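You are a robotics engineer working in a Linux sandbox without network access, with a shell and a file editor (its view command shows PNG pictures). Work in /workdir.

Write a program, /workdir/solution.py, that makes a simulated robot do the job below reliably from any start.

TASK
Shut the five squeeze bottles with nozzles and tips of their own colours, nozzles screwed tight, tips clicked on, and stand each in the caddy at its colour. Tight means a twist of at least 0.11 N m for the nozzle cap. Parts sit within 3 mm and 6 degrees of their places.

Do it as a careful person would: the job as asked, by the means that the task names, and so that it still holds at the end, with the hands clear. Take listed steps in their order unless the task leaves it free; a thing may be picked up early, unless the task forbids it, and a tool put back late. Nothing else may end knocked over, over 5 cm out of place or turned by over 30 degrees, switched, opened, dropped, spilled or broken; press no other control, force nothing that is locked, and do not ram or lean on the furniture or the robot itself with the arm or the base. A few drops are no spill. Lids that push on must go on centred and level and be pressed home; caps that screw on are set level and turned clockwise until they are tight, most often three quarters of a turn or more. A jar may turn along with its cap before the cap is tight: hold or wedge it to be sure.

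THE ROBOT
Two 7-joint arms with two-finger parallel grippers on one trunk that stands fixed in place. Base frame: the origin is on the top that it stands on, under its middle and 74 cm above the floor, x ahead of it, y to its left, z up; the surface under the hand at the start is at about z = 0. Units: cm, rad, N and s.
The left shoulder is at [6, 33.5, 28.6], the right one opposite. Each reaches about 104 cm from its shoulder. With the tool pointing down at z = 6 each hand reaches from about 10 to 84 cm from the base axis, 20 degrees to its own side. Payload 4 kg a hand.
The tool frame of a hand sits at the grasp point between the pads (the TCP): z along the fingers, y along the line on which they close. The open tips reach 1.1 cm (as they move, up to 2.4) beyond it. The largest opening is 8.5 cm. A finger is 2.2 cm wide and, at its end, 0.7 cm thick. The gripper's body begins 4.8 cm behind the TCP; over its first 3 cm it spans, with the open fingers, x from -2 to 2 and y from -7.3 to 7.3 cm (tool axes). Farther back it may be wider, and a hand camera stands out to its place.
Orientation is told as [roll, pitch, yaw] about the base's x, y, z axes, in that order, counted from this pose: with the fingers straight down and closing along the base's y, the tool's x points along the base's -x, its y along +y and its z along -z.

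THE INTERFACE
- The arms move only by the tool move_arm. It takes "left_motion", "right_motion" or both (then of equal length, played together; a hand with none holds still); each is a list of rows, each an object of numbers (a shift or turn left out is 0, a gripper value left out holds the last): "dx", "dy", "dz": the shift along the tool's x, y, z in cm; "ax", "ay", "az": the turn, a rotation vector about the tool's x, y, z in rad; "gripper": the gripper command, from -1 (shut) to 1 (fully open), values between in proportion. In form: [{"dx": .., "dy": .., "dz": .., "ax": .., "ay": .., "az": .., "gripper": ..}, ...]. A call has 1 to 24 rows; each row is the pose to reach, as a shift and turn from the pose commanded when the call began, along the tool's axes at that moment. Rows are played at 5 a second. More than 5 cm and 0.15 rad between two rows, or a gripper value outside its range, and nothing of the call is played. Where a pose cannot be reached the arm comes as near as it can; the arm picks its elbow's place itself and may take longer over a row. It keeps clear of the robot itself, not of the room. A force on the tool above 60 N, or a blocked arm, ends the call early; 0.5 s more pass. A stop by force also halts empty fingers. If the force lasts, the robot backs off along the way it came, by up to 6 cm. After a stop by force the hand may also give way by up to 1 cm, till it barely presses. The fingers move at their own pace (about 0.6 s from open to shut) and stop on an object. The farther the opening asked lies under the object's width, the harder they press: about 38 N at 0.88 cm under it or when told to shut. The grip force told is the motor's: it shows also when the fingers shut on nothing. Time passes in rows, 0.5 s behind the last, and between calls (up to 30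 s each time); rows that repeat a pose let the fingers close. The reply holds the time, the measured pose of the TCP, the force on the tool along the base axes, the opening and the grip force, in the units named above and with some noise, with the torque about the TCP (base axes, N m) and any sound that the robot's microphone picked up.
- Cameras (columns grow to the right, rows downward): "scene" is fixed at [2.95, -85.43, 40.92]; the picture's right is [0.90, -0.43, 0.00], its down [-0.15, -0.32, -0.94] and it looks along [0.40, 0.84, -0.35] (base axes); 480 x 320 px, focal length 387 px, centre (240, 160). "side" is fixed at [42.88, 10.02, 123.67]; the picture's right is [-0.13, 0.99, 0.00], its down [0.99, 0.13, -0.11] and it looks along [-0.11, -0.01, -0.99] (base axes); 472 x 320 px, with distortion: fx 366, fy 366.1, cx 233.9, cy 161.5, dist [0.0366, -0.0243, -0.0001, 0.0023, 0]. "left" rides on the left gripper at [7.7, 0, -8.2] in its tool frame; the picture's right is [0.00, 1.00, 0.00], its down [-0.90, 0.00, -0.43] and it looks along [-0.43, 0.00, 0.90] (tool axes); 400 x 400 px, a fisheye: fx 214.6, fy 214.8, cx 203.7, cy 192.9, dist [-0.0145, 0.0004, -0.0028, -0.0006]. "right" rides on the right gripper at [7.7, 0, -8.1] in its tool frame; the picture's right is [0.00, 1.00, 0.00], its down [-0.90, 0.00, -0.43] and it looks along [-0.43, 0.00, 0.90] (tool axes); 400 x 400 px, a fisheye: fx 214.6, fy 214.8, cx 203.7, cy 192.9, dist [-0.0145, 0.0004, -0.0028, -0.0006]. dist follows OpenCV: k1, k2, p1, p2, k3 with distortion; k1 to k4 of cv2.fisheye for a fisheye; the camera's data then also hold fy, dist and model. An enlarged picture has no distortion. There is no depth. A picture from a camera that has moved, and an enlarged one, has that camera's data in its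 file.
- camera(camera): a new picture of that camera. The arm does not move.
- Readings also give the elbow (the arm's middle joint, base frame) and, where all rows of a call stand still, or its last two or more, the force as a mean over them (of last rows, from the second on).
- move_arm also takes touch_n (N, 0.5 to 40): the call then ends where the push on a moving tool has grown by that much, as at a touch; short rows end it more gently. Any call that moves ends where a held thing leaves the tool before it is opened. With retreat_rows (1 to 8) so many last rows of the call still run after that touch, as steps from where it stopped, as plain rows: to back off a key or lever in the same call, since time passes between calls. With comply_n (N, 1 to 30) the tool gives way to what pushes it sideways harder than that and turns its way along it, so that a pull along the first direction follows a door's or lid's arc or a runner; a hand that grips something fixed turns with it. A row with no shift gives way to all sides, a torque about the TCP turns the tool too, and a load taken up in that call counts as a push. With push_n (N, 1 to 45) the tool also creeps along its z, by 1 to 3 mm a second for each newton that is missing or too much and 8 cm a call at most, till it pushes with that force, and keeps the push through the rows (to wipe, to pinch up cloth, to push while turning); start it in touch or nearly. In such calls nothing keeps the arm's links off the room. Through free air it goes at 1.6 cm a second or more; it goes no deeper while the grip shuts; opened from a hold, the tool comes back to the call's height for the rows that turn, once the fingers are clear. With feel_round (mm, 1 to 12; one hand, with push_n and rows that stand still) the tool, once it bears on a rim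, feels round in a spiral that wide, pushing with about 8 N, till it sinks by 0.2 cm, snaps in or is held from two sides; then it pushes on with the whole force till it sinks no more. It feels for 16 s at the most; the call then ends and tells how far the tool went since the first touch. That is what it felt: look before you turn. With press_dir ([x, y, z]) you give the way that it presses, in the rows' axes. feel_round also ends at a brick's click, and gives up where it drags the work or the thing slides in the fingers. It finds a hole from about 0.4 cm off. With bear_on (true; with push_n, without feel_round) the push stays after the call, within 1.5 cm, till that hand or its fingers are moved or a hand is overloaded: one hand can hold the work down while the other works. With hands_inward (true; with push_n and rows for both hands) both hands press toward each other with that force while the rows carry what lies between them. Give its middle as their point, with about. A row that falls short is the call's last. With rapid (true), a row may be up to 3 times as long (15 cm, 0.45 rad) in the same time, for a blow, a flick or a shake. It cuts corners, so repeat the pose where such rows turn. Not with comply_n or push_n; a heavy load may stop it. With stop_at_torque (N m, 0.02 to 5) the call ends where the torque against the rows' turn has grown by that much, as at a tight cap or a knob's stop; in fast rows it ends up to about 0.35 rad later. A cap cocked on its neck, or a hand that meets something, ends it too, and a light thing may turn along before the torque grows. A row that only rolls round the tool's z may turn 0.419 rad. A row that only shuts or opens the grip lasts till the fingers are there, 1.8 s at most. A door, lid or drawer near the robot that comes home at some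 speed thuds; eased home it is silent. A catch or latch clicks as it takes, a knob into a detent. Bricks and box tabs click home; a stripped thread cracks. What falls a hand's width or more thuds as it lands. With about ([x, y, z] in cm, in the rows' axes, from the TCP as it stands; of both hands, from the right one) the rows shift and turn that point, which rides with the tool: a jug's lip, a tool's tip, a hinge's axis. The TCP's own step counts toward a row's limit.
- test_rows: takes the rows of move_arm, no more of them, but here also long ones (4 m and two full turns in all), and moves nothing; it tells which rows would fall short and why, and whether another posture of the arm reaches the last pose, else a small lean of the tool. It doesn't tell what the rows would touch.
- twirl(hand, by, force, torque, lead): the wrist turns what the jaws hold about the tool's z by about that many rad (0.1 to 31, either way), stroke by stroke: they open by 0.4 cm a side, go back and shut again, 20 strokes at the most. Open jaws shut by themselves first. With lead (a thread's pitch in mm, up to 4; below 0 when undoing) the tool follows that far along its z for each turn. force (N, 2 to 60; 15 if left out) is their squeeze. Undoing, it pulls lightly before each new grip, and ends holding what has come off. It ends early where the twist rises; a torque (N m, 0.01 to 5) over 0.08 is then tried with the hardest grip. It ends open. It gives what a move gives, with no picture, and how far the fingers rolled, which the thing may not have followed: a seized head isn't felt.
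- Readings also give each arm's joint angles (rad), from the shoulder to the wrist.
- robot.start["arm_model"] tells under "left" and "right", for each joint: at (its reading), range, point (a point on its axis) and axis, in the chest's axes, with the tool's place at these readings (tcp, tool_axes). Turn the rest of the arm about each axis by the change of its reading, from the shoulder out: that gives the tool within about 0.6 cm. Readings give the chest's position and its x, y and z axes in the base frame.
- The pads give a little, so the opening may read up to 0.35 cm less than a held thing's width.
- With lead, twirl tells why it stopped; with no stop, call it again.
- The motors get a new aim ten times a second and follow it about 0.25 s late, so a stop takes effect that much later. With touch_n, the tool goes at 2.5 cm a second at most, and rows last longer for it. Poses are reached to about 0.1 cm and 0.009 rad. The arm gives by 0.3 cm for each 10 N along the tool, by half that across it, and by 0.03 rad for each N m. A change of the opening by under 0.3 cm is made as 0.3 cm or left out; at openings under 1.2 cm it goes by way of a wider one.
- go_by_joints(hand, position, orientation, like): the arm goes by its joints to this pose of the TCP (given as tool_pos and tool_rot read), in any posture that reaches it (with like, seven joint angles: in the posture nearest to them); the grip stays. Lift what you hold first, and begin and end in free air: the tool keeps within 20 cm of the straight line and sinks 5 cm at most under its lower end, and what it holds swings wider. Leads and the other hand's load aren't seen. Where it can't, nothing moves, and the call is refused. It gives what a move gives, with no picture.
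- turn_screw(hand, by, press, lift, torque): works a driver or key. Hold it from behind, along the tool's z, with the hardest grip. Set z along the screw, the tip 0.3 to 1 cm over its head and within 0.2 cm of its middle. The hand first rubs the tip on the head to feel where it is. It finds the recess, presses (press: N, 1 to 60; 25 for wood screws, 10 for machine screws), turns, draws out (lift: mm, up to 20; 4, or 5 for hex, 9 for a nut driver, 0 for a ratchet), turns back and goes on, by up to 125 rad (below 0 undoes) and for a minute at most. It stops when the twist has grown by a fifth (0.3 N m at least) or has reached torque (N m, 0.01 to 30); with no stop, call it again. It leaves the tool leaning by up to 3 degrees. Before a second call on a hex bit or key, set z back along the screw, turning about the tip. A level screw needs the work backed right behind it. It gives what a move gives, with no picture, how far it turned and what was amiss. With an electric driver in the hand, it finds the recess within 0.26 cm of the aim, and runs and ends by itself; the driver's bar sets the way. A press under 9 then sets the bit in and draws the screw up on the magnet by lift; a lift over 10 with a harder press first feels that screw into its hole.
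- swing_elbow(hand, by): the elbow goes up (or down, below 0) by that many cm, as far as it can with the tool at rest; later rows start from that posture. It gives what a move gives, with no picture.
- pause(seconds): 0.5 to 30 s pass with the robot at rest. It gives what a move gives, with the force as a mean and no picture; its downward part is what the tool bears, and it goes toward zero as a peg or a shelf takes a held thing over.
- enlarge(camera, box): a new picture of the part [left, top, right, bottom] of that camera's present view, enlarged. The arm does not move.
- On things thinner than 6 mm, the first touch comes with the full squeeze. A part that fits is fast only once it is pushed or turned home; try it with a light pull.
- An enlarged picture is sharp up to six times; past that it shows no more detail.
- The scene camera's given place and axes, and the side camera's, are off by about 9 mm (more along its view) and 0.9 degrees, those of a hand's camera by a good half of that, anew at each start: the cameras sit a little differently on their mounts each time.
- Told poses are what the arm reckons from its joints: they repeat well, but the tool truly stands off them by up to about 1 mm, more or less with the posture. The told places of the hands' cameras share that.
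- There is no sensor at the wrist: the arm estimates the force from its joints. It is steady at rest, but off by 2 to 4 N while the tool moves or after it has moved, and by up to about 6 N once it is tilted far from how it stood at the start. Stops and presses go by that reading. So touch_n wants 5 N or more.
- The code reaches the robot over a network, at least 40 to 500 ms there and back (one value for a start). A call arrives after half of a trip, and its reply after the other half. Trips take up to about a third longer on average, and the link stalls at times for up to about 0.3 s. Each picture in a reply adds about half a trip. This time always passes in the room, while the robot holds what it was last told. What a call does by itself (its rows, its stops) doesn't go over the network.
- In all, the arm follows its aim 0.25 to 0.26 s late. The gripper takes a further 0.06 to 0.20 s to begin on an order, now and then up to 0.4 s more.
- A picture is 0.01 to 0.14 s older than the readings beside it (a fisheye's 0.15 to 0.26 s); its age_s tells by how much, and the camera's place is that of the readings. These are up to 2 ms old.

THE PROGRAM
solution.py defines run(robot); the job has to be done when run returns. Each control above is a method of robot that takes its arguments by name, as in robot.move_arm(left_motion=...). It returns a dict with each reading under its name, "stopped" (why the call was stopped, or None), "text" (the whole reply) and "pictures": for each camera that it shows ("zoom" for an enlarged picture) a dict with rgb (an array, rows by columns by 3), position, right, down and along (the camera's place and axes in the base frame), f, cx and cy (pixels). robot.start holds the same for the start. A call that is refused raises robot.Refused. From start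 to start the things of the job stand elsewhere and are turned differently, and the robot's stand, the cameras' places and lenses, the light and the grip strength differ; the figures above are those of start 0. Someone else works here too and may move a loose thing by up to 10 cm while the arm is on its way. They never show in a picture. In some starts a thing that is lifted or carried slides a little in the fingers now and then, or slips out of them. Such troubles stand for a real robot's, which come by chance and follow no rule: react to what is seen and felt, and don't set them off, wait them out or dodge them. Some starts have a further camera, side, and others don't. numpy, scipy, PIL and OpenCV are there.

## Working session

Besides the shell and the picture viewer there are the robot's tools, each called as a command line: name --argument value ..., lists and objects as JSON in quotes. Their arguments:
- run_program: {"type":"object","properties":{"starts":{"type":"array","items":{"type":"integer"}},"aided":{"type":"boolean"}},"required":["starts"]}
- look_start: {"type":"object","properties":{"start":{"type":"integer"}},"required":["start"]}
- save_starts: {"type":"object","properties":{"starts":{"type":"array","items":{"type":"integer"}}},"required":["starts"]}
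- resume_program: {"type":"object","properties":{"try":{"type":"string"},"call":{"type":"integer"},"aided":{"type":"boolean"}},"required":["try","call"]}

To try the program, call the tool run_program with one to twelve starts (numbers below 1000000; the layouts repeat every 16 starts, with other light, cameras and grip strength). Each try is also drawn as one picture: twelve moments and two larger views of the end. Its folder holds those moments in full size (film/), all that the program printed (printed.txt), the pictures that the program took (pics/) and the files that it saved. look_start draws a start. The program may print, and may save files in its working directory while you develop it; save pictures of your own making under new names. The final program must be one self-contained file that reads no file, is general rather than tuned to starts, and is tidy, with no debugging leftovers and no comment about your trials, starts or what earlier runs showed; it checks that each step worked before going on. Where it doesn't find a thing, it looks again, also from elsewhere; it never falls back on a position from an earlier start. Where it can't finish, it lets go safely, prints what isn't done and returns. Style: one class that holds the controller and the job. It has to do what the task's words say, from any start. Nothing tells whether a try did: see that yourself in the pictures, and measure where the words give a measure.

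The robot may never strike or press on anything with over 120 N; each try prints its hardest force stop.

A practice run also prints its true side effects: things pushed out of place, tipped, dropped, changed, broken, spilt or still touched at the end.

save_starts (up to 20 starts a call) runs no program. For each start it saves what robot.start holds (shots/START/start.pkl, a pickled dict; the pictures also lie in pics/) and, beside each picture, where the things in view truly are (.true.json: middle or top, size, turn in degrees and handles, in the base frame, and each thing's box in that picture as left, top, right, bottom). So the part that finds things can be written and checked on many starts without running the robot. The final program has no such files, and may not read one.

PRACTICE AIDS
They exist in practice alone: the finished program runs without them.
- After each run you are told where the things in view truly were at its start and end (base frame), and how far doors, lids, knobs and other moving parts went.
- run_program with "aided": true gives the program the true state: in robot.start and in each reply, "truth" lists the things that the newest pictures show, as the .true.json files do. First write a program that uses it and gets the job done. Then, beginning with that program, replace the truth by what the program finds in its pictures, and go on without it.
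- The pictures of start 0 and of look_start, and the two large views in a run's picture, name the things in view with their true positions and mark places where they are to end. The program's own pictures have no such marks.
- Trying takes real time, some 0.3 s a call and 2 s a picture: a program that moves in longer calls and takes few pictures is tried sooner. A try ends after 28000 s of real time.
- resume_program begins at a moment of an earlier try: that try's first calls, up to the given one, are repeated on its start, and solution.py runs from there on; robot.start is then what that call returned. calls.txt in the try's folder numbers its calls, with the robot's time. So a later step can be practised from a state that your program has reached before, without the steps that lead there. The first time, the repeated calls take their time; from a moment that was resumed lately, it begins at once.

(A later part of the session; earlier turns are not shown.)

```bash
cd /workdir && cat src/30_see.py
```

```text
    def camera(self, view):
        return view.told @ self.lens_error[view.hand]

    def rays(self, view, pixels):
        camera = self.camera(view)
        rays = unit(np.c_[(pixels - view.centre + .5) / view.f, np.ones(len(pixels))]) @ camera[:3, :3].T
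        return np.broadcast_to(camera[:3, 3], rays.shape), rays

    def project(self, view, points):
        camera = self.camera(view)
        seen = (points - camera[:3, 3]) @ camera[:3, :3]
        return view.centre - .5 + view.f * seen[..., :2] / np.maximum(seen[..., 2:], 1e-3)

    def match_features(self, views):
        """Pairs of views with the pixels at which both show the same spots of the table top."""
        sift = cv2.SIFT_create(1500, contrastThreshold=.015, enable_precise_upscale=True)
        found = [sift.detectAndCompute(cv2.cvtColor(view.rgb, cv2.COLOR_RGB2GRAY), None) for view in views]
        pairs = []
        for (a, (spots_a, marks_a)), (b, (spots_b, marks_b)) in itertools.combinations(zip(views, found), 2):
            if min(len(spots_a), len(spots_b)) < 10:
                continue
            best = [m for m, n in cv2.BFMatcher().knnMatch(marks_a, marks_b, k=2) if m.distance < .75 * n.distance]
            at_a = np.array([spots_a[m.queryIdx].pt for m in best]).reshape(-1, 2)
            at_b = np.array([spots_b[m.trainIdx].pt for m in best]).reshape(-1, 2)
            points, miss = meet(*self.rays(a, at_a), *self.rays(b, at_b))
            good = (np.abs(miss) < 2.5) & (np.abs(points - [33, 0, 12]) < [45, 90, 16]).all(1)
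            if good.sum() >= 5:
                pairs.append((a, at_a[good], b, at_b[good]))
        return pairs

    def sight_pads(self, views):
        """Finds the edges of the open pads in the mean of one hand's views.

        Gives that view, in the tool's frame, the pixels, and a point and the direction of the edge for each.
        """
        hand, end = views[0].hand, finger_reach(FULL_OPENING)
        view = Record(hand=hand, rgb=np.mean([v.rgb for v in views], 0).astype(np.float32), f=views[0].f,
                      centre=views[0].centre, told=self.lens_mount[hand])
        edges = [((x, y, end), (1, 0, 0), (0, -.3 * y, 1)) for x in np.linspace(-.7, .6, 8) for y in (-4.25, 4.25)]
        edges += [((-1.1, y, end - z), (0, 0, 1), (-1, -.3 * y, 0)) for z in np.linspace(.5, 3.3, 12) for y in (-4.25, 4.25)]
        points, directions, outward = np.array(edges).transpose(1, 0, 2)
        outward = unit(outward)
        for span, width in ((1.8, .15), (.3, .06)):
            trials = points + np.array(list(itertools.product(np.linspace(-span, span, 25), repeat=3)))[:, None]
            contrast = np.log(self.brightness(view, trials + width * outward) / self.brightness(view, trials - width * outward))
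            points = trials[np.argmax(np.nan_to_num(contrast).mean(1))]
        across = points[:, None] + np.linspace(-.25, .25, 101)[:, None] * outward[:, None]
        profile = self.brightness(view, across)
        found = across[np.arange(len(points)), 6 + np.argmax(profile[:, 12:] - profile[:, :-12], 1)]
        return view, self.project(view, found), np.array(edges)[:, 0], directions

    def calibrate(self, views):
        """Finds how both cameras sit on their mounts, and gives the spots in space that this rests on."""
        pairs = self.match_features(views)
        pads = [self.sight_pads([view for view in views if view.hand == hand]) for hand in HANDS]
        weights = np.concatenate([np.full(len(pair[1]), min(1., np.sqrt(40 / len(pair[1])))) for pair in pairs])

        def spots():
            return [np.concatenate(part) for part in zip(*[
                meet(*self.rays(a, at_a), *self.rays(b, at_b)) for a, at_a, b, at_b in pairs])]

        def residuals(errors, scale):
            self.lens_error = {hand: pose_of(error[:3], turn(error[3:])) for hand, error in zip(HANDS, errors.reshape(2, 6))}
            edges = np.concatenate([meet(*self.rays(view, pixels), *edge)[1] for view, pixels, *edge in pads]) / .004
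            return np.r_[weights * softened(spots()[1] / scale), edges / (1 + edges ** 2) ** .25, errors / spread]

        errors, spread = np.zeros(12), np.tile(np.repeat([.5, .009], 3), 2)
        for scale in (.6, .2, .08):
            errors = least_squares(residuals, errors, args=(scale,), x_scale=spread, ftol=1e-5).x
        points, miss = spots()
        return points[np.abs(miss) < .15]

    # ------------------------------------------------------------------ outlines

    def blobs(self, view, colour):
        """The patches of one paint colour: their line of sight, solid angle and border pixels."""
        cache = vars(view).setdefault('blobs', {})
        if colour not in cache:
            cache[colour] = []
            for contour in cv2.findContours(paint_mask(view, colour), cv2.RETR_EXTERNAL, cv2.CHAIN_APPROX_NONE)[0]:
                moments = cv2.moments(contour)
                if moments['m00'] >= 20:
                    pixel = np.array([moments['m10'], moments['m01']]) / moments['m00']
                    border = contour[:, 0].astype(float)
                    inside = ((border > 1) & (border < len(view.rgb) - 2)).all(1)
                    slant = 1 + np.sum((pixel - view.centre) ** 2) / view.f ** 2
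                    cache[colour].append(Record(view=view, pixel=pixel, border=border[inside],
                                                angle=(moments['m00'] + len(border) / 2) / view.f ** 2 / slant ** 1.5))
        return cache[colour]

    def outline(self, views, colour, point, reach):
        """Rays along the borders of that colour's patches near the point, as rows of origin, direction, pixel size and side."""
        found = [np.zeros((0, 8))]
        for view in views:
            blobs = [blob for blob in self.blobs(view, colour) if passing(point, *self.rays(view, blob.pixel[None])) < .6 * reach]
            pixels = np.concatenate([np.zeros((0, 2))] + [blob.border for blob in blobs])
            pixels = pixels[passing(point, *self.rays(view, pixels)) < reach]
            if len(pixels) >= 12:
                found.append(self.sight_lines(view, pixels[::1 + len(pixels) // 60], point))
        return np.concatenate(found)

    def sight_lines(self, view, pixels, point):
        size = np.linalg.norm(point - self.camera(view)[:3, 3]) / view.f
        return np.c_[(*self.rays(view, pixels), np.full((len(pixels), 2), [size, view.hand == 'left']))]

    def silhouette(self, view, things):
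        """Points on the things' common outline that no hand hides, and the way outward at each."""
        eye, points, outward = self.camera(view)[:3, 3], [], []
        for thing in things:
            for piece in painted_pieces(thing):
                rings = carried(pose_of(thing.base, frame_about(thing.axis)), np.concatenate([r * CIRCLE + h * UP for h, r in piece]))
                hull = cv2.convexHull(np.float32(self.project(view, rings)), returnPoints=False)[:, 0]
                hull = rings[np.r_[hull, hull[0]]]
                length = np.r_[0, np.cumsum(np.linalg.norm(np.cross(np.diff(hull, axis=0), unit(hull[1:] - eye)), axis=1))]
                steps = np.arange(0, length[-1], .05 + .05 * RADIUS[thing.kind])
                points.append(np.transpose([np.interp(steps, length, coordinate) for coordinate in hull.T]))
                outward.append(unit(np.cross(np.roll(points[-1], -1, 0) - np.roll(points[-1], 1, 0), points[-1] - eye)))
        points, outward = np.concatenate(points), np.concatenate(outward)
        free = (np.abs(self.project(view, points) / len(view.rgb) - .5) < .48).all(1)
        for thing in things:
            pieces = painted_pieces(thing) + [NECK] * (thing.kind == 'bottle')
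            free &= ray_distance(eye, unit(points + .1 * outward - eye), thing.base, thing.axis, pieces) > .05
        far = np.arange(.3, np.linalg.norm(eye - points, axis=1).min() - 3, .25)[:, None]
        for aside in (-.1, np.interp(far, [1, 3], [-.1, .25])):
            sight = points[:, None] + aside * outward[:, None] + far * unit(eye - points)[:, None]
            for tool, opening in view.hands:
                free &= ~in_hand(carried(np.linalg.inv(tool), sight), opening).any(1)
        return points[free], outward[free]

    def edges(self, view, things, width):
        """Rays along the paint's edges within that width of where the things' outline should be, and the number looked for."""
        points, outward = self.silhouette(view, things)
        pixel = np.linalg.norm(middle(things[0]) - self.camera(view)[:3, 3]) / view.f
        offsets = pixel / 2 * np.arange(-int(2 * width / pixel) - 8, int(2 * width / pixel) + 9)
        pixels = self.project(view, points[:, None] + offsets[:, None] * outward[:, None])
        image = cv2.GaussianBlur(view.rgb.astype(np.float32), (0, 0), 1)
        profile = np.stack([map_coordinates(plane, np.moveaxis(pixels, -1, 0)[::-1], order=1, mode='nearest') for plane in cv2.split(image)], -1)
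        hue = np.radians(np.mean(COLOURS[things[0].colour][0][:2]))
        paint = profile @ np.cos(hue - np.arange(3) * 2 * np.pi / 3) / (profile.max(-1) + 15)
        score = (np.linalg.norm(profile[:, 5:-11] - profile[:, 11:-5], axis=-1) / (profile[:, 8:-8].max(-1) + 60)
                 * np.clip((paint[:, :-16] - paint[:, 16:]) / .2, 0, 1) * np.clip(paint[:, :-16] / .12, 0, 1))
        best = np.argmax(score * np.exp(-(offsets[8:-8] / width) ** 2 / 2), 1)
        found = np.flatnonzero((score[np.arange(len(best)), best] > .03) & (best > 0) & (best < score.shape[1] - 1))
        return self.sight_lines(view, pixels[found, 8 + best[found]], middle(things[0])), len(points)

    @staticmethod
    def misfit(things, lines, swells=np.zeros((1, 2)), shift=0.):
        """How far each ray lies off the things' common outline, in units of what is to be expected."""
        origins, rays, pixel, left = lines[:, :3] + lines[:, 7:] * shift, lines[:, 3:6], lines[:, 6], lines[:, 7].astype(int)
        distances = [ray_distance(origins, rays, t.base, t.axis, painted_pieces(t)) for t in things]
        return np.min(distances - swells[:, left], 0) / (.03 + .8 * pixel)

    def fit(self, things, lines, leeways, scales, camera_leeway=0.):
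        """Shifts and tilts the things into an outline; gives them and how many of its rays they explain.

        Each thing's leeway tells how far it is expected to lie off: across its axis, along it, and in tilt.
        camera_leeway tells how far the cameras disagree.  Blur swells or shrinks an outline, which is fitted too.
        """
        frames = [frame_about(thing.axis) for thing in things]
        spread = np.r_[np.repeat([[*leeway, .04] for leeway in leeways], (2, 1, 2, 2), 1).ravel(), [camera_leeway] * 3 * bool(camera_leeway)]
        weight = min(1., np.sqrt(40 / (1 + len(lines))))

        def placed(x):
            changes = x[:7 * len(things)].reshape(-1, 7)
            out = [moved(pointed(thing, unit(frame @ [*change[3:5], 1])), pose_of(frame @ change[:3]))
                   for thing, frame, change in zip(things, frames, changes)]
            return out, (changes[:, 5:], x[-3:] if camera_leeway else 0.)

        def residuals(x, scale):
            trial, flaws = placed(x)
            return np.r_[weight * softened(self.misfit(trial, lines, *flaws) / scale), x / spread / scale]

        x = np.zeros(len(spread))
        for scale in scales:
            x = least_squares(residuals, x, args=(scale,), diff_step=1e-4, x_scale=np.minimum(spread, .3), ftol=1e-3, max_nfev=25).x
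        fitted, flaws = placed(x)
        return fitted, np.sum(np.exp(-self.misfit(fitted, lines, *flaws) ** 2 / 2))

    def track(self, things, views, leeways, camera_leeway=0.):
        """Fits things whose places are known to close views; gives them and the share of their outline that shows.

        They are taken to lie far beyond their leeway only where that explains the views clearly better.
        """
        def attempt(slack, widths):
            fitted = things
            for width in widths:
                lines, counts = zip(*[self.edges(view, fitted, width) for view in views])
                fitted, explained = self.fit(things, np.concatenate(lines), slack * np.array(leeways), (3., .5 + 2 * width), camera_leeway)
            return fitted, explained / (sum(counts) + 5)

        near, far = attempt(1, (.55, .35, .25)), attempt(5, (1.2, .8, .45, .25))
        return far if far[1] > near[1] + .07 else near

    def locate(self, like, point, views):
        """The ways in which a thing near the point may lie or stand, each with the share of the outline it explains."""
        bottle = like.kind == 'bottle'
        outline = self.outline(views, like.colour, point, {'bottle': 11., 'nozzle': 3.6, 'tip': 1.9}[like.kind])
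        if not len(outline):
            return []
        here = moved(like, pose_of(point - middle(like)))
        starts = [moved(pointed(here, axis), pose_of(along * axis)) for axis in CIRCLE[::6] for along in (-1.5, 0, 1.5)[1 - bottle:2 + bottle]]
        starts.sort(key=lambda start: np.log1p((self.misfit([start], outline) / 4) ** 2).mean())
        rough = [self.fit([start], outline, [(1., 1., .3)], (8., 3.)) for start in starts[:4 if bottle else 2]]
        ways = look_alikes(max(rough, key=lambda result: result[1])[0][0]) + [pointed(here, UP)] + [pointed(here, -UP)] * (not bottle)
        if bottle:
            ways[-1].base[2] = min(ways[-1].base[2], BOARD_HEIGHT)
        results = [self.fit([way], outline, [(2., 2., .03 if stands(way) else .15)], (3., 1.)) for way in ways]
        return [(self.right_way_round(thing, views), explained / len(outline)) for (thing,), explained in results]

    def right_way_round(self, thing, views):
        """Tells a tip's ends apart by the seam near the closed one and the hole in the open one."""
        if thing.kind != 'tip':
            return thing
        heights, angles = np.arange(.33, 1.58, .025), np.linspace(-.9, .9, 9)
        ring = CIRCLE @ frame_about(thing.axis).T
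        evidence = []
        for view in views:
            eye = unit(self.camera(view)[:3, 3] - middle(thing))
            facing = eye @ thing.axis
            front = unit(eye - facing * thing.axis)
            arc = RADIUS['tip'] * (np.outer(np.cos(angles), front) + np.outer(np.sin(angles), np.cross(thing.axis, front)))
            shade = np.log(self.brightness(view, thing.base + heights[:, None, None] * thing.axis + arc)).mean(1)
            groove = np.minimum(shade[:-10], shade[10:]) - shade[5:-5]
            seam, mirrored = (groove[np.abs(heights[5:-5] - h) < .17].max() for h in (TIP_SEAM, LENGTH['tip'] - TIP_SEAM))
            end = thing.base + (facing > 0) * LENGTH['tip'] * thing.axis
            hole = np.log(self.brightness(view, end + .45 * ring) / self.brightness(view, end + .1 * ring)).mean()
            evidence.append(seam - mirrored - np.sign(facing) * max(0, abs(facing) - .5) * (min(hole, .6) - .15))
        return thing if np.nansum(evidence) >= 0 else pointed(thing, -thing.axis)

    def spots(self, views, colour):
        """Places where patches of one colour from several views meet: (point, area, views), largest first."""
        blobs = [blob for view in views for blob in self.blobs(view, colour)]
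        if len(blobs) < 2:
            return []
        origins, rays = (np.concatenate(part) for part in zip(*[self.rays(b.view, b.pixel[None]) for b in blobs]))
        angles = np.array([blob.angle for blob in blobs])
        number = np.array([[view is blob.view for view in views].index(True) for blob in blobs])
        a, b = np.triu_indices(len(blobs), 1)
        points, miss = meet(origins[a], rays[a], origins[b], rays[b])
        keep = ((np.linalg.norm(origins[a] - origins[b], axis=1) > 6) & (np.abs(miss) < 2.5)
                & (np.abs(points - [33, 0, 6]) < [42, 85, 7]).all(1))
        points, a, b = points[keep], a[keep], b[keep]
        areas = angles * np.sum((points[:, None] - origins) ** 2, -1)
        area = np.sqrt(areas[np.arange(len(a)), a] * areas[np.arange(len(a)), b])[:, None]
        off = passing(points[:, None], origins, rays) / (.2 + .035 * area)
        weights = np.exp(-off ** 2 - np.log(areas / area) ** 2) * (area > .7) * (area < 70)
        found = []
        while len(points) and weights.sum(1).max() > 1.:
            best = np.argmax(weights.sum(1))
            members = weights[best] > .1
            if len(set(number[members])) > 1:
                across = weights[best, :, None, None] * (np.eye(3) - rays[:, :, None] * rays[:, None])
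                point = np.linalg.solve(across.sum(0) + 1e-6 * np.eye(3), np.einsum('nij,nj->i', across, origins))
                found.append((point, np.median(areas[best, members]), [views[n] for n in set(number[members])]))
            weights[:, members] = 0
        return sorted(found, key=lambda spot: -spot[1])

    # ------------------------------------------------------------------ the table top

    def from_above(self, view, image, height, corner=MAP_CORNER, cell=CELL, shape=MAP_SHAPE):
        """An image of the view, laid out on a level plane like the height map."""
        camera = self.camera(view)
        plane = np.column_stack([[0, cell, 0], [cell, 0, 0], [*corner, height] - camera[:3, 3]])
        lens = np.array([[view.f, 0, view.centre[0] - .5], [0, view.f, view.centre[1] - .5], [0, 0, 1]])
        warp = lens @ camera[:3, :3].T @ plane
        ahead = np.add.outer(warp[2, 1] * np.arange(shape[0]), warp[2, 0] * np.arange(shape[1])) + warp[2, 2] > 1
        return cv2.warpPerspective(image, warp, shape[::-1], flags=cv2.INTER_LINEAR | cv2.WARP_INVERSE_MAP) * ahead

    def brightness(self, view, points):
        """The picture's brightness at these points; not a number where it does not show them."""
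        grey = cv2.cvtColor(view.rgb, cv2.COLOR_RGB2GRAY).astype(np.float32) + 4
        return map_coordinates(grey, np.moveaxis(self.project(view, points), -1, 0)[::-1], order=1, cval=np.nan)

    def find_leaflet(self, points):
        """The heights of the leaflet, a leaning sheet among the spots, and of the sill and window behind it."""
        width, depth, height = LEAFLET_SIZE
        points = points[points[:, 2] > 1.5]
        trios = points[np.random.default_rng(0).integers(len(points), size=(3000, 3))]
        normals = np.cross(trios[:, 1] - trios[:, 0], trios[:, 2] - trios[:, 0])
        normals *= np.sign(normals[:, 2:]) / (np.linalg.norm(normals, axis=1, keepdims=True) + 1e-9)
        near = np.abs(points @ normals.T - np.sum(normals * trios[:, 0], 1)) < .3
        on_sheet = points[near[:, np.argmax(near.sum(0) * (np.abs(normals[:, 2] - .5) < .2))]]
        if len(on_sheet) < 25:
            raise Setback('the leaflet was not found')
        centre = np.median(on_sheet, 0)
        on_sheet = on_sheet[cKDTree(on_sheet).query(on_sheet, 4)[0][:, -1] < 4]
        normal = np.linalg.svd(on_sheet - on_sheet.mean(0), full_matrices=False)[2][2]
        normal *= np.sign(normal[2])
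        back = -unit(normal[:2])
        side = np.array([-back[1], back[0]])
        slope = np.hypot(*normal[:2]) / normal[2]
        front = on_sheet.mean(0)[:2] @ back - on_sheet[:, 2].mean() / slope
        low, high = np.sort(on_sheet[:, :2] @ side)[[1, -2]]
        margin = max(1., width - 1.2 - (high - low))
        behind, along = map_points() @ back - front, map_points() @ side
        sheet = (behind > -.3) & (behind < depth) & (along > low - margin) & (along < high + margin)
        heights = np.where(sheet, np.clip(behind * slope + .8, 0, height), 0)
        sill = map_points()[..., 0] - (centre[0] - centre[2] / slope + depth + 1.5)
        return np.maximum(heights, np.where(sill > 11, 150, np.where(sill > 0, 18, 0)))

    def find_caddy(self, views):
        """The caddy's pose from its row of labels, and the place in that row of each colour."""
        labels = [(colour, point) for colour in COLOURS for point, area, _ in self.spots(views, colour)
                  if abs(point[2] - CADDY_SIZE[2]) < .45 and 3 < area < 8]
        points = np.array([point[:2] for _, point in labels])
        rows = []
            along = unit(b - a)
            for first in range(-2, 2):
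                slots = np.rint((points - a) @ along / HOLE_PITCH) + first
                members = (np.linalg.norm(a + np.outer(slots - first, along * HOLE_PITCH) - points, axis=1) < .45) & (np.abs(slots) <= 2)
                if len(set(slots[members])) >= 3:
                    step, origin = np.polyfit(slots[members], points[members], 1)
                    axes = turn(UP * azimuth_of(step))
                    pose = pose_of([*origin, 0] + axes[:, 1] * (LABEL_TO_HOLE - HOLE_TO_MIDDLE), axes)
                    rims = sum(self.rim_contrast(views, self.hole(pose, slot)) for slot in range(-2, 3))
                    rows.append((rims + .1 * members.sum(), pose, {labels[k][0]: slots[k] for k in np.flatnonzero(members)}))
        if not rows:
            raise Setback('the caddy was not found')
        _, pose, slots = max(rows, key=lambda row: row[0])
        missing = [colour for colour in COLOURS if colour not in slots]

        def seen(colour, slot):
            label = self.hole(pose, slot) - LABEL_TO_HOLE * pose[:3, 1] + np.outer(np.linspace(-1.5, 1.5, 7), pose[:3, 0])
            return sum(self.coverage(view, colour, label) for view in views)

        orders = itertools.permutations([slot for slot in range(-2, 3) if slot not in slots.values()], len(missing))
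        slots.update(zip(missing, max(orders, key=lambda order: sum(map(seen, missing, order)))))
        return Record(pose=pose, slots=slots)

    @staticmethod
    def hole(pose, slot):
        return carried(pose, np.array([[slot * HOLE_PITCH, HOLE_TO_MIDDLE, CADDY_SIZE[2]]]))[0]

    def rim_contrast(self, views, centres, width=.3, ring=CIRCLE):
        """How well a hole's rim, light outside and dark inside, shows round each centre."""
        steps = [np.log(self.brightness(view, centres[..., None, :] + (HOLE_RADIUS + width) * ring)
                        / self.brightness(view, centres[..., None, :] + (HOLE_RADIUS - width) * ring)) for view in views]
        return np.nan_to_num(np.clip(steps, -.1, .5)).mean((0, -1))

    def coverage(self, view, colour, points):
        """The share of the points at which the view shows that colour."""
        pixels = np.rint(self.project(view, points)).astype(int)
        inside = ((pixels >= 0) & (pixels < len(view.rgb))).all(1)
        return paint_mask(view, colour)[pixels[inside, 1], pixels[inside, 0]].sum() / len(points)

    def table_maps(self, views):
        """Maps of the table top, without the caddy and the paint: how warm its colour is, and dark dots on it."""
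        box = carried(self.caddy.pose, np.array(list(itertools.product((-.51, .51), (-.53, .53), (0, 1)))) * CADDY_SIZE)
        slopes, dark, known = np.zeros((2,) + MAP_SHAPE, np.float32), 0, .5
        for view in views:
            plain = np.ones(view.rgb.shape[:2], np.uint8)
            cv2.fillConvexPoly(plain, cv2.convexHull(np.clip(self.project(view, box), -1e4, 1e4).astype(np.int32)), 0)
            plain &= 1 - cv2.dilate(np.max([paint_mask(view, colour) for colour in COLOURS], 0), np.ones((3, 3), np.uint8))
            red, _, blue = cv2.split(cv2.GaussianBlur(view.rgb, (0, 0), .7) + np.float32(8))
            around = cv2.medianBlur(np.uint8(red - 8), 15) + np.float32(8)
            plain = self.from_above(view, np.float32(plain & (around > 70)), BOARD_HEIGHT) > .99
            warmth = cv2.GaussianBlur(self.from_above(view, np.log(red / blue), BOARD_HEIGHT), (0, 0), 1)
            slopes += np.gradient(warmth) * cv2.erode(np.uint8(plain), np.ones((5, 5), np.uint8))
            dark += plain * self.from_above(view, np.clip(1 - red / around, 0, .4), BOARD_HEIGHT + .25)
            known += plain
        ring = cv2.circle(np.zeros((11, 11), np.uint8), (5, 5), 4, 1)
        dark = np.float32(dark / known)
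        return slopes / known, np.clip(dark - cv2.dilate(dark, ring), 0, .12)

    def find_boards(self, views):
        """The heights of the two wooden boards and of the pegs that stand on them."""
        slopes, dots = self.table_maps(views)
        slopes = [cv2.pyrDown(np.float32(s)) for s in slopes / np.maximum(np.hypot(*slopes), .05)]
        offsets = 2 * CELL * (np.stack(np.indices((95, 95)), -1) - 47)
        angles = np.arange(120) * np.pi / 120
        scores = []
        for angle in angles:
            board = np.clip(.5 + (BOARD_SIZE / 2 - np.abs(offsets @ turn(angle * UP)[:2, :2])).min(-1) / (2 * CELL), 0, 1)
            scores.append(sum(cv2.filter2D(slope, -1, edge) for slope, edge in zip(slopes, np.gradient(board))))
        scores, heights = np.array(scores) * CELL / BOARD_SIZE.sum(), np.zeros(MAP_SHAPE, np.float32)
        for _ in range(2):
            k, *index = np.unravel_index(np.argmax(scores), scores.shape)
            if scores.max() < .2:
                break
            centre, axes = MAP_CORNER + 2 * CELL * np.array(index), turn(angles[k] * UP)[:2, :2]
            heights[(np.abs((map_points() - centre) @ axes) < BOARD_SIZE / 2).all(-1)] = BOARD_HEIGHT
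            for peg in self.find_pegs(centre + ([(1, 1), (1, -1), (-1, -1), (-1, 1)] * BOARD_SIZE / 2) @ axes.T, dots):
                heights[np.linalg.norm(map_points() - peg, axis=-1) < .3] = BOARD_HEIGHT + PEG_HEIGHT
            scores[:, np.linalg.norm(map_points()[::2, ::2] - centre, axis=-1) < BOARD_SIZE.max() + 2] = 0
        return heights

    @staticmethod
    def find_pegs(corners, dots):
        """The row of five pegs along one side of a board, from a map of dark dots; empty if it has none."""
        rows = []
        for a, b in zip(corners, np.roll(corners, 1, 0)):
            along, inward = unit(b - a), unit(corners.mean(0) - (a + b) / 2)
            for shift, depth, skew in itertools.product(np.arange(-1, 1.1, .15), np.arange(3, 6, .15), (-.02, -.01, 0, .01, .02)):
                rows.append((a + b) / 2 + shift * along + depth * inward + np.outer(np.arange(-2, 3) * PEG_PITCH, along + skew * inward))
        marks = dots[cells(np.array(rows))]
        best = np.argmax(marks.sum(1))
        return rows[best] if np.median(marks[best]) > .025 else []
```

```bash
cd /workdir && cat src/35_stock.py src/40_hand.py
```

```text
    # ------------------------------------------------------------------ taking stock

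    def redraw(self, without=None):
        """Draws the height map anew from all that is known."""
        self.heights, self.swollen = self.furniture.astype(np.float32), {}
        if self.caddy:
            self.heights[self.on_caddy(map_points())] = CADDY_SIZE[2]
        for key, thing in self.things.items():
            if key != without and key not in self.lost:
                points = surface(thing, .18)
                np.maximum.at(self.heights, cells(points), points[:, 2])

    def on_caddy(self, points):
        inside = (points[..., :2] - self.caddy.pose[:2, 3]) @ self.caddy.pose[:2, :2]
        return (np.abs(inside) < CADDY_SIZE[:2] / 2).all(-1)

    def pillars(self):
        """The heights of the robot's own stand."""
        def within(centre, radius):
            return np.linalg.norm(map_points() - centre[:2], axis=-1) < radius
        return np.maximum(60 * within(np.zeros(2), 7), 34 * np.any([within(self.shoulder[hand], 5) for hand in HANDS], 0))

    def look_from(self, hand, pose):
        """A list of the wide view from that pose, empty if the arm cannot get there."""
        if self.hand_room(pose, FULL_OPENING) < 2 or not len(self.postures(hand, [pose])[0]):
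            return []
        try:
            self.travel(hand, [pose])
        except NoWay:
            return []
        return [self.wide_view(hand)]

    def survey(self):
        """Wide views of the whole table by the free hands, from somewhat different places each time."""
        shift = np.sin(np.array([2., 4., 5.]) * self.surveys) * [4, 6, 25]
        self.surveys += 1
        views = []
        for hand in ('right', 'left'):
            if not self.held[hand]:
                self.grip(hand, FULL_OPENING)
                for *place, slant in SURVEY:
                    x, y, azimuth = (place + shift) * [1, SIDE[hand], SIDE[hand]]
                    views += self.look_from(hand, viewpoint(np.array([x, y, 0]), np.radians(azimuth), np.radians(slant), 42 + abs(slant) / 4.5))
        return views

    def look_around(self, point, slant=20, distance=42):
        """Wide views of a place from three sides, by the free hand that is nearer."""
        free = [hand for hand in HANDS if not self.held[hand]]
        if not free:
            return []
        hand = min(free, key=lambda h: np.linalg.norm(point - self.shoulder[h]))
        self.grip(hand, FULL_OPENING)
        views, sides = [], []
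        while len(views) < 3:
            options = []
            for azimuth in np.arange(12) * np.pi / 6:
                pose = viewpoint(point, azimuth, np.radians(slant), distance)
                costs = self.postures(hand, [pose])[1]
                if len(costs) and all(heading(azimuth) @ heading(side) < .6 for side in sides):
                    options.append((costs[0], azimuth, pose))
            if not options:
                break
            _, azimuth, pose = min(options, key=lambda option: option[0])
            sides.append(azimuth)
            views += self.look_from(hand, pose)
        return views

    def first_look(self):
        """Calibrates the cameras and finds the furniture and the things of the job."""
        self.furniture = np.maximum(self.pillars(), np.interp(map_points()[..., 0], [50, 60, 75, 76], [14, 28, 28, 150]))
        self.redraw()
        views = []
        for attempts_left in (2, 1, 0):
            views += self.survey()
            try:
                leaflet = self.find_leaflet(self.calibrate(views))
                self.caddy = self.find_caddy(views)
                break
            except Setback:
                if not attempts_left:
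                    raise
        self.things = {(kind, colour): thing_of(kind, colour, WORK_FOOT, UP) for kind in SHAPES for colour in COLOURS}
        self.lost = set(self.things)
        self.furniture = np.max([self.pillars(), leaflet, self.find_boards(views)], 0)
        self.update(views)

    def support(self, thing):
        """The height of the surface that the thing rests on: by the map, and by its own height where that is in doubt."""
        points = surface(thing, .3)
        contact = points[points[:, 2] < lowest(thing) + .25].mean(0)
        under = self.furniture[cells(contact + (1.3 if thing.kind == 'bottle' else .9) * CIRCLE[::6])]
        levels = {BOARD_HEIGHT if 0 < height < 2.5 else 0 for height in under}
        if self.on_caddy(contact):
            levels = [CADDY_FLOOR, CADDY_SIZE[2]] + ([] if stands(thing) else list(levels))
        return min(levels, key=lambda level: abs(level - lowest(thing)))

    def settled(self, thing, views, support):
        """The thing brought to rest on its support, along the line on which the views see it."""
        level = levelled(thing)
        sight = np.sum([unit(self.camera(view)[:3, 3] - middle(thing)) for view in views], 0)
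        level.base += sight / sight[2] * (support - lowest(level))
        return level

    def shown(self, thing, views):
        """The largest share of the thing at which one of the views shows its colour."""
        points = surface(thing, RADIUS[thing.kind] / 2)
        return max((self.coverage(view, thing.colour, points) for view in views), default=0)

    def find(self, like, views):
        """The likeliest place of a thing in these views, and how well it fits there."""
        larger = [self.things[key] for key in [(kind, like.colour) for kind in SHAPES if RADIUS[kind] > RADIUS[like.kind]]
                  if key in self.things and key not in self.lost]
        larger += [self.load(hand) for hand in HANDS if self.held[hand]]
        low, high = PICTURE_AREA[like.kind]
        best = None, 0.
        for point, area, seen_in in self.spots(views, like.colour):
            if not low < area < high or (like.kind != 'bottle' and point[2] > 6.5):
                continue
            for thing, share in self.locate(like, point, views):
                level = levelled(thing)
                support = self.support(level)
                gap = abs(lowest(level) - support) / (2 if like.kind == 'bottle' else 1)
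                if gap > .9 or any(np.linalg.norm(surface(other, .5) - middle(thing), axis=1).min() < .5 for other in larger):
                    continue
                score = (share + .25 * (like.kind == 'bottle') - .5 * gap ** 2 - max(0, .6 - self.shown(thing, views))
                         - .1 * (0 < level.axis[2] < 1)
                         - .15 * sum(key == key_of(like) and np.linalg.norm(at - middle(thing)) < 1.5 for key, at in self.misses))
                if score > best[1]:
                    best = self.settled(thing, seen_in, support), score
        return best

    def update(self, views):
        """Looks in the views for all that is lost, or is not seen where it should be."""
        for kind, colour in itertools.product(SHAPES, COLOURS):
            key = kind, colour
            if key in self.things and (key in self.lost or self.shown(self.things[key], views) < .35):
                thing, score = self.find(self.things[key], views)
                if score > (.35 if key in self.lost else .6):
                    self.things[key] = thing
                    if key in self.lost and thing.mounted and thing.mounted[-1] in (LOOSE_NOZZLE, LOOSE_TIP):
                        if self.shown(taken_apart(thing)[-1], views) < .75:
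                            self.part_fell_off(thing, thing.base)
                    self.lost.discard(key)
        self.redraw()

    def part_fell_off(self, bottle, where):
        kind, _ = bottle.mounted.pop()
        self.things[kind, bottle.colour] = thing_of(kind, bottle.colour, where, UP)
        self.lost.add((kind, bottle.colour))

    def search(self, key):
        """Finds a thing again: round the place where it last was, then all over the table."""
        self.lost.add(key)
        self.update(self.look_around(middle(self.things[key]) * [1, 1, 0]))
        if key in self.lost:
            self.update(self.survey())
        if key in self.lost:
            raise OutOfReach(f'the {key[1]} {key[0]} was not found')

    def examine(self, thing, views):
        """The thing as close views show it, or None if it is not about where it should be."""
        leeway = .3, .3, .003 if abs(thing.axis[2]) == 1 else .06
        (seen,), share = max((self.track([way], views, [leeway]) for way in look_alikes(thing)), key=lambda result: result[1])
        if share < .4 or self.shown(seen, views) < .4:
            return None
        seen = self.settled(self.right_way_round(seen, views), views, self.support(thing))
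        near = np.linalg.norm(middle(seen) - middle(thing)) < (1.8 if thing.kind == 'bottle' else 1.)
        return seen if near else None

    def stations(self, radius):
        """Free and flat places on the table, the handiest first."""
        steps = cv2.morphologyEx(self.heights, cv2.MORPH_GRADIENT, np.ones((3, 3), np.uint8)) > 0
        flat, low = (CELL * cv2.distanceTransform(np.uint8(~mask), cv2.DIST_L2, 5)
                     for mask in (steps | (self.heights > 1), self.heights > 6))
        places = np.array([(x, y, 0.) for x in np.arange(15, 47) for y in np.arange(-30, 47)])
        at = cells(places)
        places[:, 2] = self.heights[at]
        cost = (np.linalg.norm(places - [27, -4, 0], axis=1) / 25 + .3 * np.maximum(0, radius + 2.5 - flat[at])
                + .2 * np.maximum(0, 11 - low[at]) + 100 * (flat[at] < radius))
        chosen = []
        while len(chosen) < 8 and cost.min() < 100:
            chosen.append((places[cost.argmin()], cost.min()))
            cost[np.linalg.norm(places - chosen[-1][0], axis=1) < 7] = 100
        return chosen

    # ------------------------------------------------------------------ picking up and putting down

    @staticmethod
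    def pinch(point, axes, bite, width):
        """The tool pose that has the point between its pads, a bite over their lowest corner."""
        up, reach = axes[2] * [1, 0, 1], finger_reach(width)
        line = np.array([-1.1 * np.sign(up[0]), 0, reach]) + bite * up + np.outer(np.linspace(-4, 4, 161), [up[2], 0, -up[0]])
        on_pad = (np.abs(line[:, 0]) <= 1.1) & (line[:, 2] <= reach)
        return pose_of(point - axes @ line[on_pad].mean(0), axes)

    def from_top(self, thing, azimuth, tilt=0.):
        """The pose and width of a grasp on a standing thing; a bottle with a tight nozzle is taken by that."""
        if thing.kind != 'bottle':
            radius, height, bite = RADIUS[thing.kind], .9, .7
            if thing.axis[2] < 0:
                height = .85 if thing.kind == 'nozzle' else 1.
                bite = 1. if thing.kind == 'nozzle' else .7
        elif TIGHT_NOZZLE in thing.mounted:
            radius, height, bite = RADIUS['nozzle'], 10.7, .7
        else:
            radius, height, bite = RADIUS['bottle'], 8., .5 if thing.mounted else 1.4
        axes = turn_between(UP, thing.axis * np.sign(thing.axis[2])) @ tool_axes(azimuth, tilt)
        return self.pinch(thing.base + height * thing.axis, axes, bite, 2 * radius), 2 * radius

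    def grasps(self, thing):
        """Ways to take the thing, as (pose, width, cost)."""
        if stands(thing):
            for azimuth, tilt in itertools.product(np.arange(24) * np.pi / 12, (0, -22, 22, -45, 45)):
                yield *self.from_top(thing, azimuth, np.radians(tilt)), abs(tilt) / 25
            return
        radius, support = RADIUS[thing.kind], self.support(thing)
        holds = {'bottle': (7.4, 5, 2.5), 'nozzle': (.9, 1.3, .5), 'tip': (1.15, 1.55, .7, 1.95)}[thing.kind]
        for (rank, hold), side, tilt, shallow in itertools.product(enumerate(holds), (0, 1), range(-45, 46, 15), (0, 1)):
            point = thing.base + hold * thing.axis
            bite = .3 if shallow else min(point[2] - support - .2, 1.8)
            axes = tool_axes(azimuth_of(thing.axis) + side * np.pi, np.radians(tilt))
            if bite > .25:
                yield self.pinch(point, axes, bite, 2 * radius), 2 * radius, abs(tilt) / 45 + .35 * rank + 1.5 * shallow + .3 * side
        if thing.kind == 'tip':
            for side, tilt, aside in itertools.product((-1, 1), range(-45, 46, 15), (0, -.5, .5, -.9, .9)):
                azimuth = azimuth_of(thing.axis) + side * np.pi / 2
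                yield (self.pinch(middle(thing) + aside * heading(azimuth), tool_axes(azimuth, np.radians(tilt)), .55, LENGTH['tip']),
                       LENGTH['tip'], 1.5 + abs(tilt) / 45 + abs(aside))

    def choose_grasp(self, hands, thing, suits):
        """The best grasp that is clear, within reach and suits what is to follow; None if there is none."""
        self.redraw(without=key_of(thing))
        options = []
        for pose, width, cost in self.grasps(thing):
            path = np.array([backed(pose, by) for by in (0, 1, 2.5, 5, 8, 12)])
            gaps = list(itertools.takewhile(lambda gap: self.hand_room(path, width + 2 * gap).min() > 0, (0, .3, .5, .75, 1.1)))
            if len(gaps) < 2:
                continue
            cost += 1.5 * (1.1 - gaps[-1]) + 2 * sum(np.abs(pose - tried).max() < .35 for tried in self.failed_grasps)
            poses = [backed(pose, 12), backed(pose, 5), pose, shifted(pose, 10 * UP)]
            for hand in hands:
                for reach in self.postures(hand, poses)[1][:1]:
                    options.append(Record(hand=hand, pose=pose, poses=poses, width=width, cost=cost + reach,
                                          opening=width + 2 * np.clip(gaps[-1] - .2, .3, .8)))
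        options.sort(key=lambda option: option.cost)
        verdicts = {}
        for option in options:
            held = moved(thing, np.linalg.inv(option.pose))
            manner = option.hand, *np.round(np.r_[held.axis, held.base], 1)
            if manner not in verdicts:
                verdicts[manner] = suits(option.hand, held)
            if verdicts[manner]:
                self.redraw()
                return option
        self.redraw()
        return None

    def approach(self, hands, key, suits):
        """Brings a hand over the thing and looks at it until the grasp is sure; None if no grasp suits."""
        for _ in range(7):
            if key in self.lost:
                self.search(key)
            thing = self.things[key]
            grasp = self.choose_grasp(hands, thing, suits)
            if not grasp:
                return None
            hand, radius = grasp.hand, {'bottle': 10, 'nozzle': 4.5, 'tip': 3.5}[thing.kind]
            centre = middle(thing) + thing.axis * 2 * bool(thing.mounted)
            self.travel(hand, grasp.poses)
            self.grip(hand, grasp.opening)
            views = [self.close_view(hand, centre, radius)]
            seen = self.examine(thing, views)
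            if seen:
                self.go(hand, grasp.poses[1])
                views.append(self.close_view(hand, centre, radius))
                seen = self.examine(thing, views)
            if not seen:
                self.misses.append((key, middle(thing)))
                self.lost.add(key)
                continue
            self.things[key] = seen
            grasp = self.choose_grasp([hand], seen, suits)
            if grasp:
                shift, twist = self.error_to(hand, grasp.poses[1])
                if np.linalg.norm(shift) < 2.5 and np.linalg.norm(twist) < .3:
                    return grasp
            self.go(hand, backed(self.tool(hand), 7))
        raise Setback(f'no sure grasp on the {key[1]} {key[0]} was found')

    def pick(self, hands, key, suits):
        """Picks the thing up and tells with which hand; None if no grasp suits."""
        grasp = self.approach(hands, key, suits)
        if not grasp:
            return None
        hand, thing = grasp.hand, self.things[key]
        if abs(self.opening(hand) - grasp.opening) > .3:
            self.grip(hand, grasp.opening)
        self.go(hand, backed(grasp.pose, 4), .1)
        if self.feel(hand, grasp.pose) > .25 or not self.close_on(hand, grasp.width):
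            self.failed_grasps.append(grasp.pose)
            raise Setback(f'the {hand} hand did not get the {key[1]} {key[0]}')
        self.take_hold(hand, self.things.pop(key))
        self.centre_load(hand)
        self.redraw()
        self.go(hand, shifted(self.tool(hand), 4 * UP))
        self.check_load(hand)
        return hand

    def close_on(self, hand, width):
        """Shuts the fingers and tells whether they stop at that width."""
        return -.4 < self.grip(hand, 0) - width < .2

    def centre_load(self, hand):
        """The pads bring what they hold into their middle plane."""
        held = self.held[hand]
        centre = middle(held) * [1, 0, 1]
        held.axis = unit(held.axis * ([1, 0, 1] if abs(held.axis[1]) < .7 else [0, 1, 0]))
        held.base += centre - middle(held)

    def check_load(self, hand):
        """Looks at how the load sits between the fingers now."""
        thing = self.load(hand)
        view = self.close_view(hand, middle(thing), {'bottle': 10, 'nozzle': 4, 'tip': 3}[thing.kind])
        (seen,), share = self.track([thing], [view], [(.1, .15, .03)])
        if share > .4:
            self.take_hold(hand, seen)
            self.centre_load(hand)

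    @staticmethod
    def placing(held, point, up, spin):
        """The tool pose that has the held thing's base at the point and its axis along up."""
        axes = frame_about(up) @ turn(spin * UP) @ frame_about(held.axis).T
        return pose_of(point - axes @ held.base, axes)

    def plan_putting(self, hand, held, upright, stations):
        """The best way to put a held thing down, standing or lying; None if there is none."""
        width = self.grip_width[hand] if self.held[hand] else 2 * RADIUS[held.kind]
        if upright:
            rest = held
        else:
            up = unit(held.axis * held.axis[2] - UP + [1e-6, 0, 0])
            rest = Record(axis=up, base=middle(held) - RADIUS[held.kind] * up)
        best = None
        for (place, place_cost), spin in itertools.product(stations, np.arange(16) * np.pi / 8):
            if best and place_cost > best.cost:
                break
            pose = self.placing(rest, place, UP, spin)
            drop = max(0, place[2] + .2 - carried(pose, hand_points(width)[0])[:, 2].min())
            pose = shifted(pose, drop * UP)
            poses = [shifted(pose, 4 * UP), pose, backed(pose, 9)]
            if drop < 1.5 and self.hand_room(np.array(poses + [backed(pose, 4)]), width + 1.8).min() > 0:
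                for reach in self.postures(hand, poses)[1][:1]:
                    if not best or place_cost + reach < best.cost:
                        best = Record(poses=poses, cost=place_cost + reach, place=place, drop=drop)
        return best

    def stations_for(self, thing, upright):
        return self.stations({'bottle': 3 if upright else 8, 'nozzle': 3.5, 'tip': 2.5}[thing.kind])

    def put_down(self, hand, upright=None):
        """Puts the hand's load on a free place; a bottle standing, where the grasp allows it."""
        for upright in (upright,) if upright is not None else (self.held[hand].kind == 'bottle', False, True):
            stations = self.stations_for(self.held[hand], upright)
            plan = self.plan_putting(hand, self.held[hand], upright, stations)
            if plan:
                break
        else:
            raise Setback('there is no place to put it down')
        self.travel(hand, plan.poses)
        self.check_load(hand)
        plan = self.plan_putting(hand, self.held[hand], upright, [(plan.place, 0)]) or plan
        self.travel(hand, plan.poses)
        self.feel(hand, shifted(plan.poses[1], .8 * UP), .5)
        if self.feel(hand, shifted(plan.poses[1], -(.15 if plan.drop else 1.2) * UP), .12) > 2.5:
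            self.go(hand, plan.poses[0])
            self.update(self.look_around(plan.place))
            raise Setback('the place was not free')
        self.release(hand, 9)

    def release(self, hand, retreat):
        thing = self.let_go(hand)
        thing.base[2] += self.support(thing) - lowest(thing)
        self.redraw()
        self.grip(hand, self.opening(hand) + 1.5)
        self.go(hand, backed(self.tool(hand), retreat))

    def rearrange(self, key):
        """Moves a thing to a free place: a bottle onto its foot if that can be done at once, all else lying."""
        thing = self.things[key]
        for upright in (True, False) if thing.kind == 'bottle' else (False,):
            stations = self.stations_for(thing, upright)
            hand = self.pick([hand for hand in HANDS if not self.held[hand]], key,
                             lambda hand, held: self.plan_putting(hand, held, upright, stations))
            if hand:
                return self.put_down(hand, upright)
        raise OutOfReach(f'the {key[1]} {key[0]} cannot be grasped')
```

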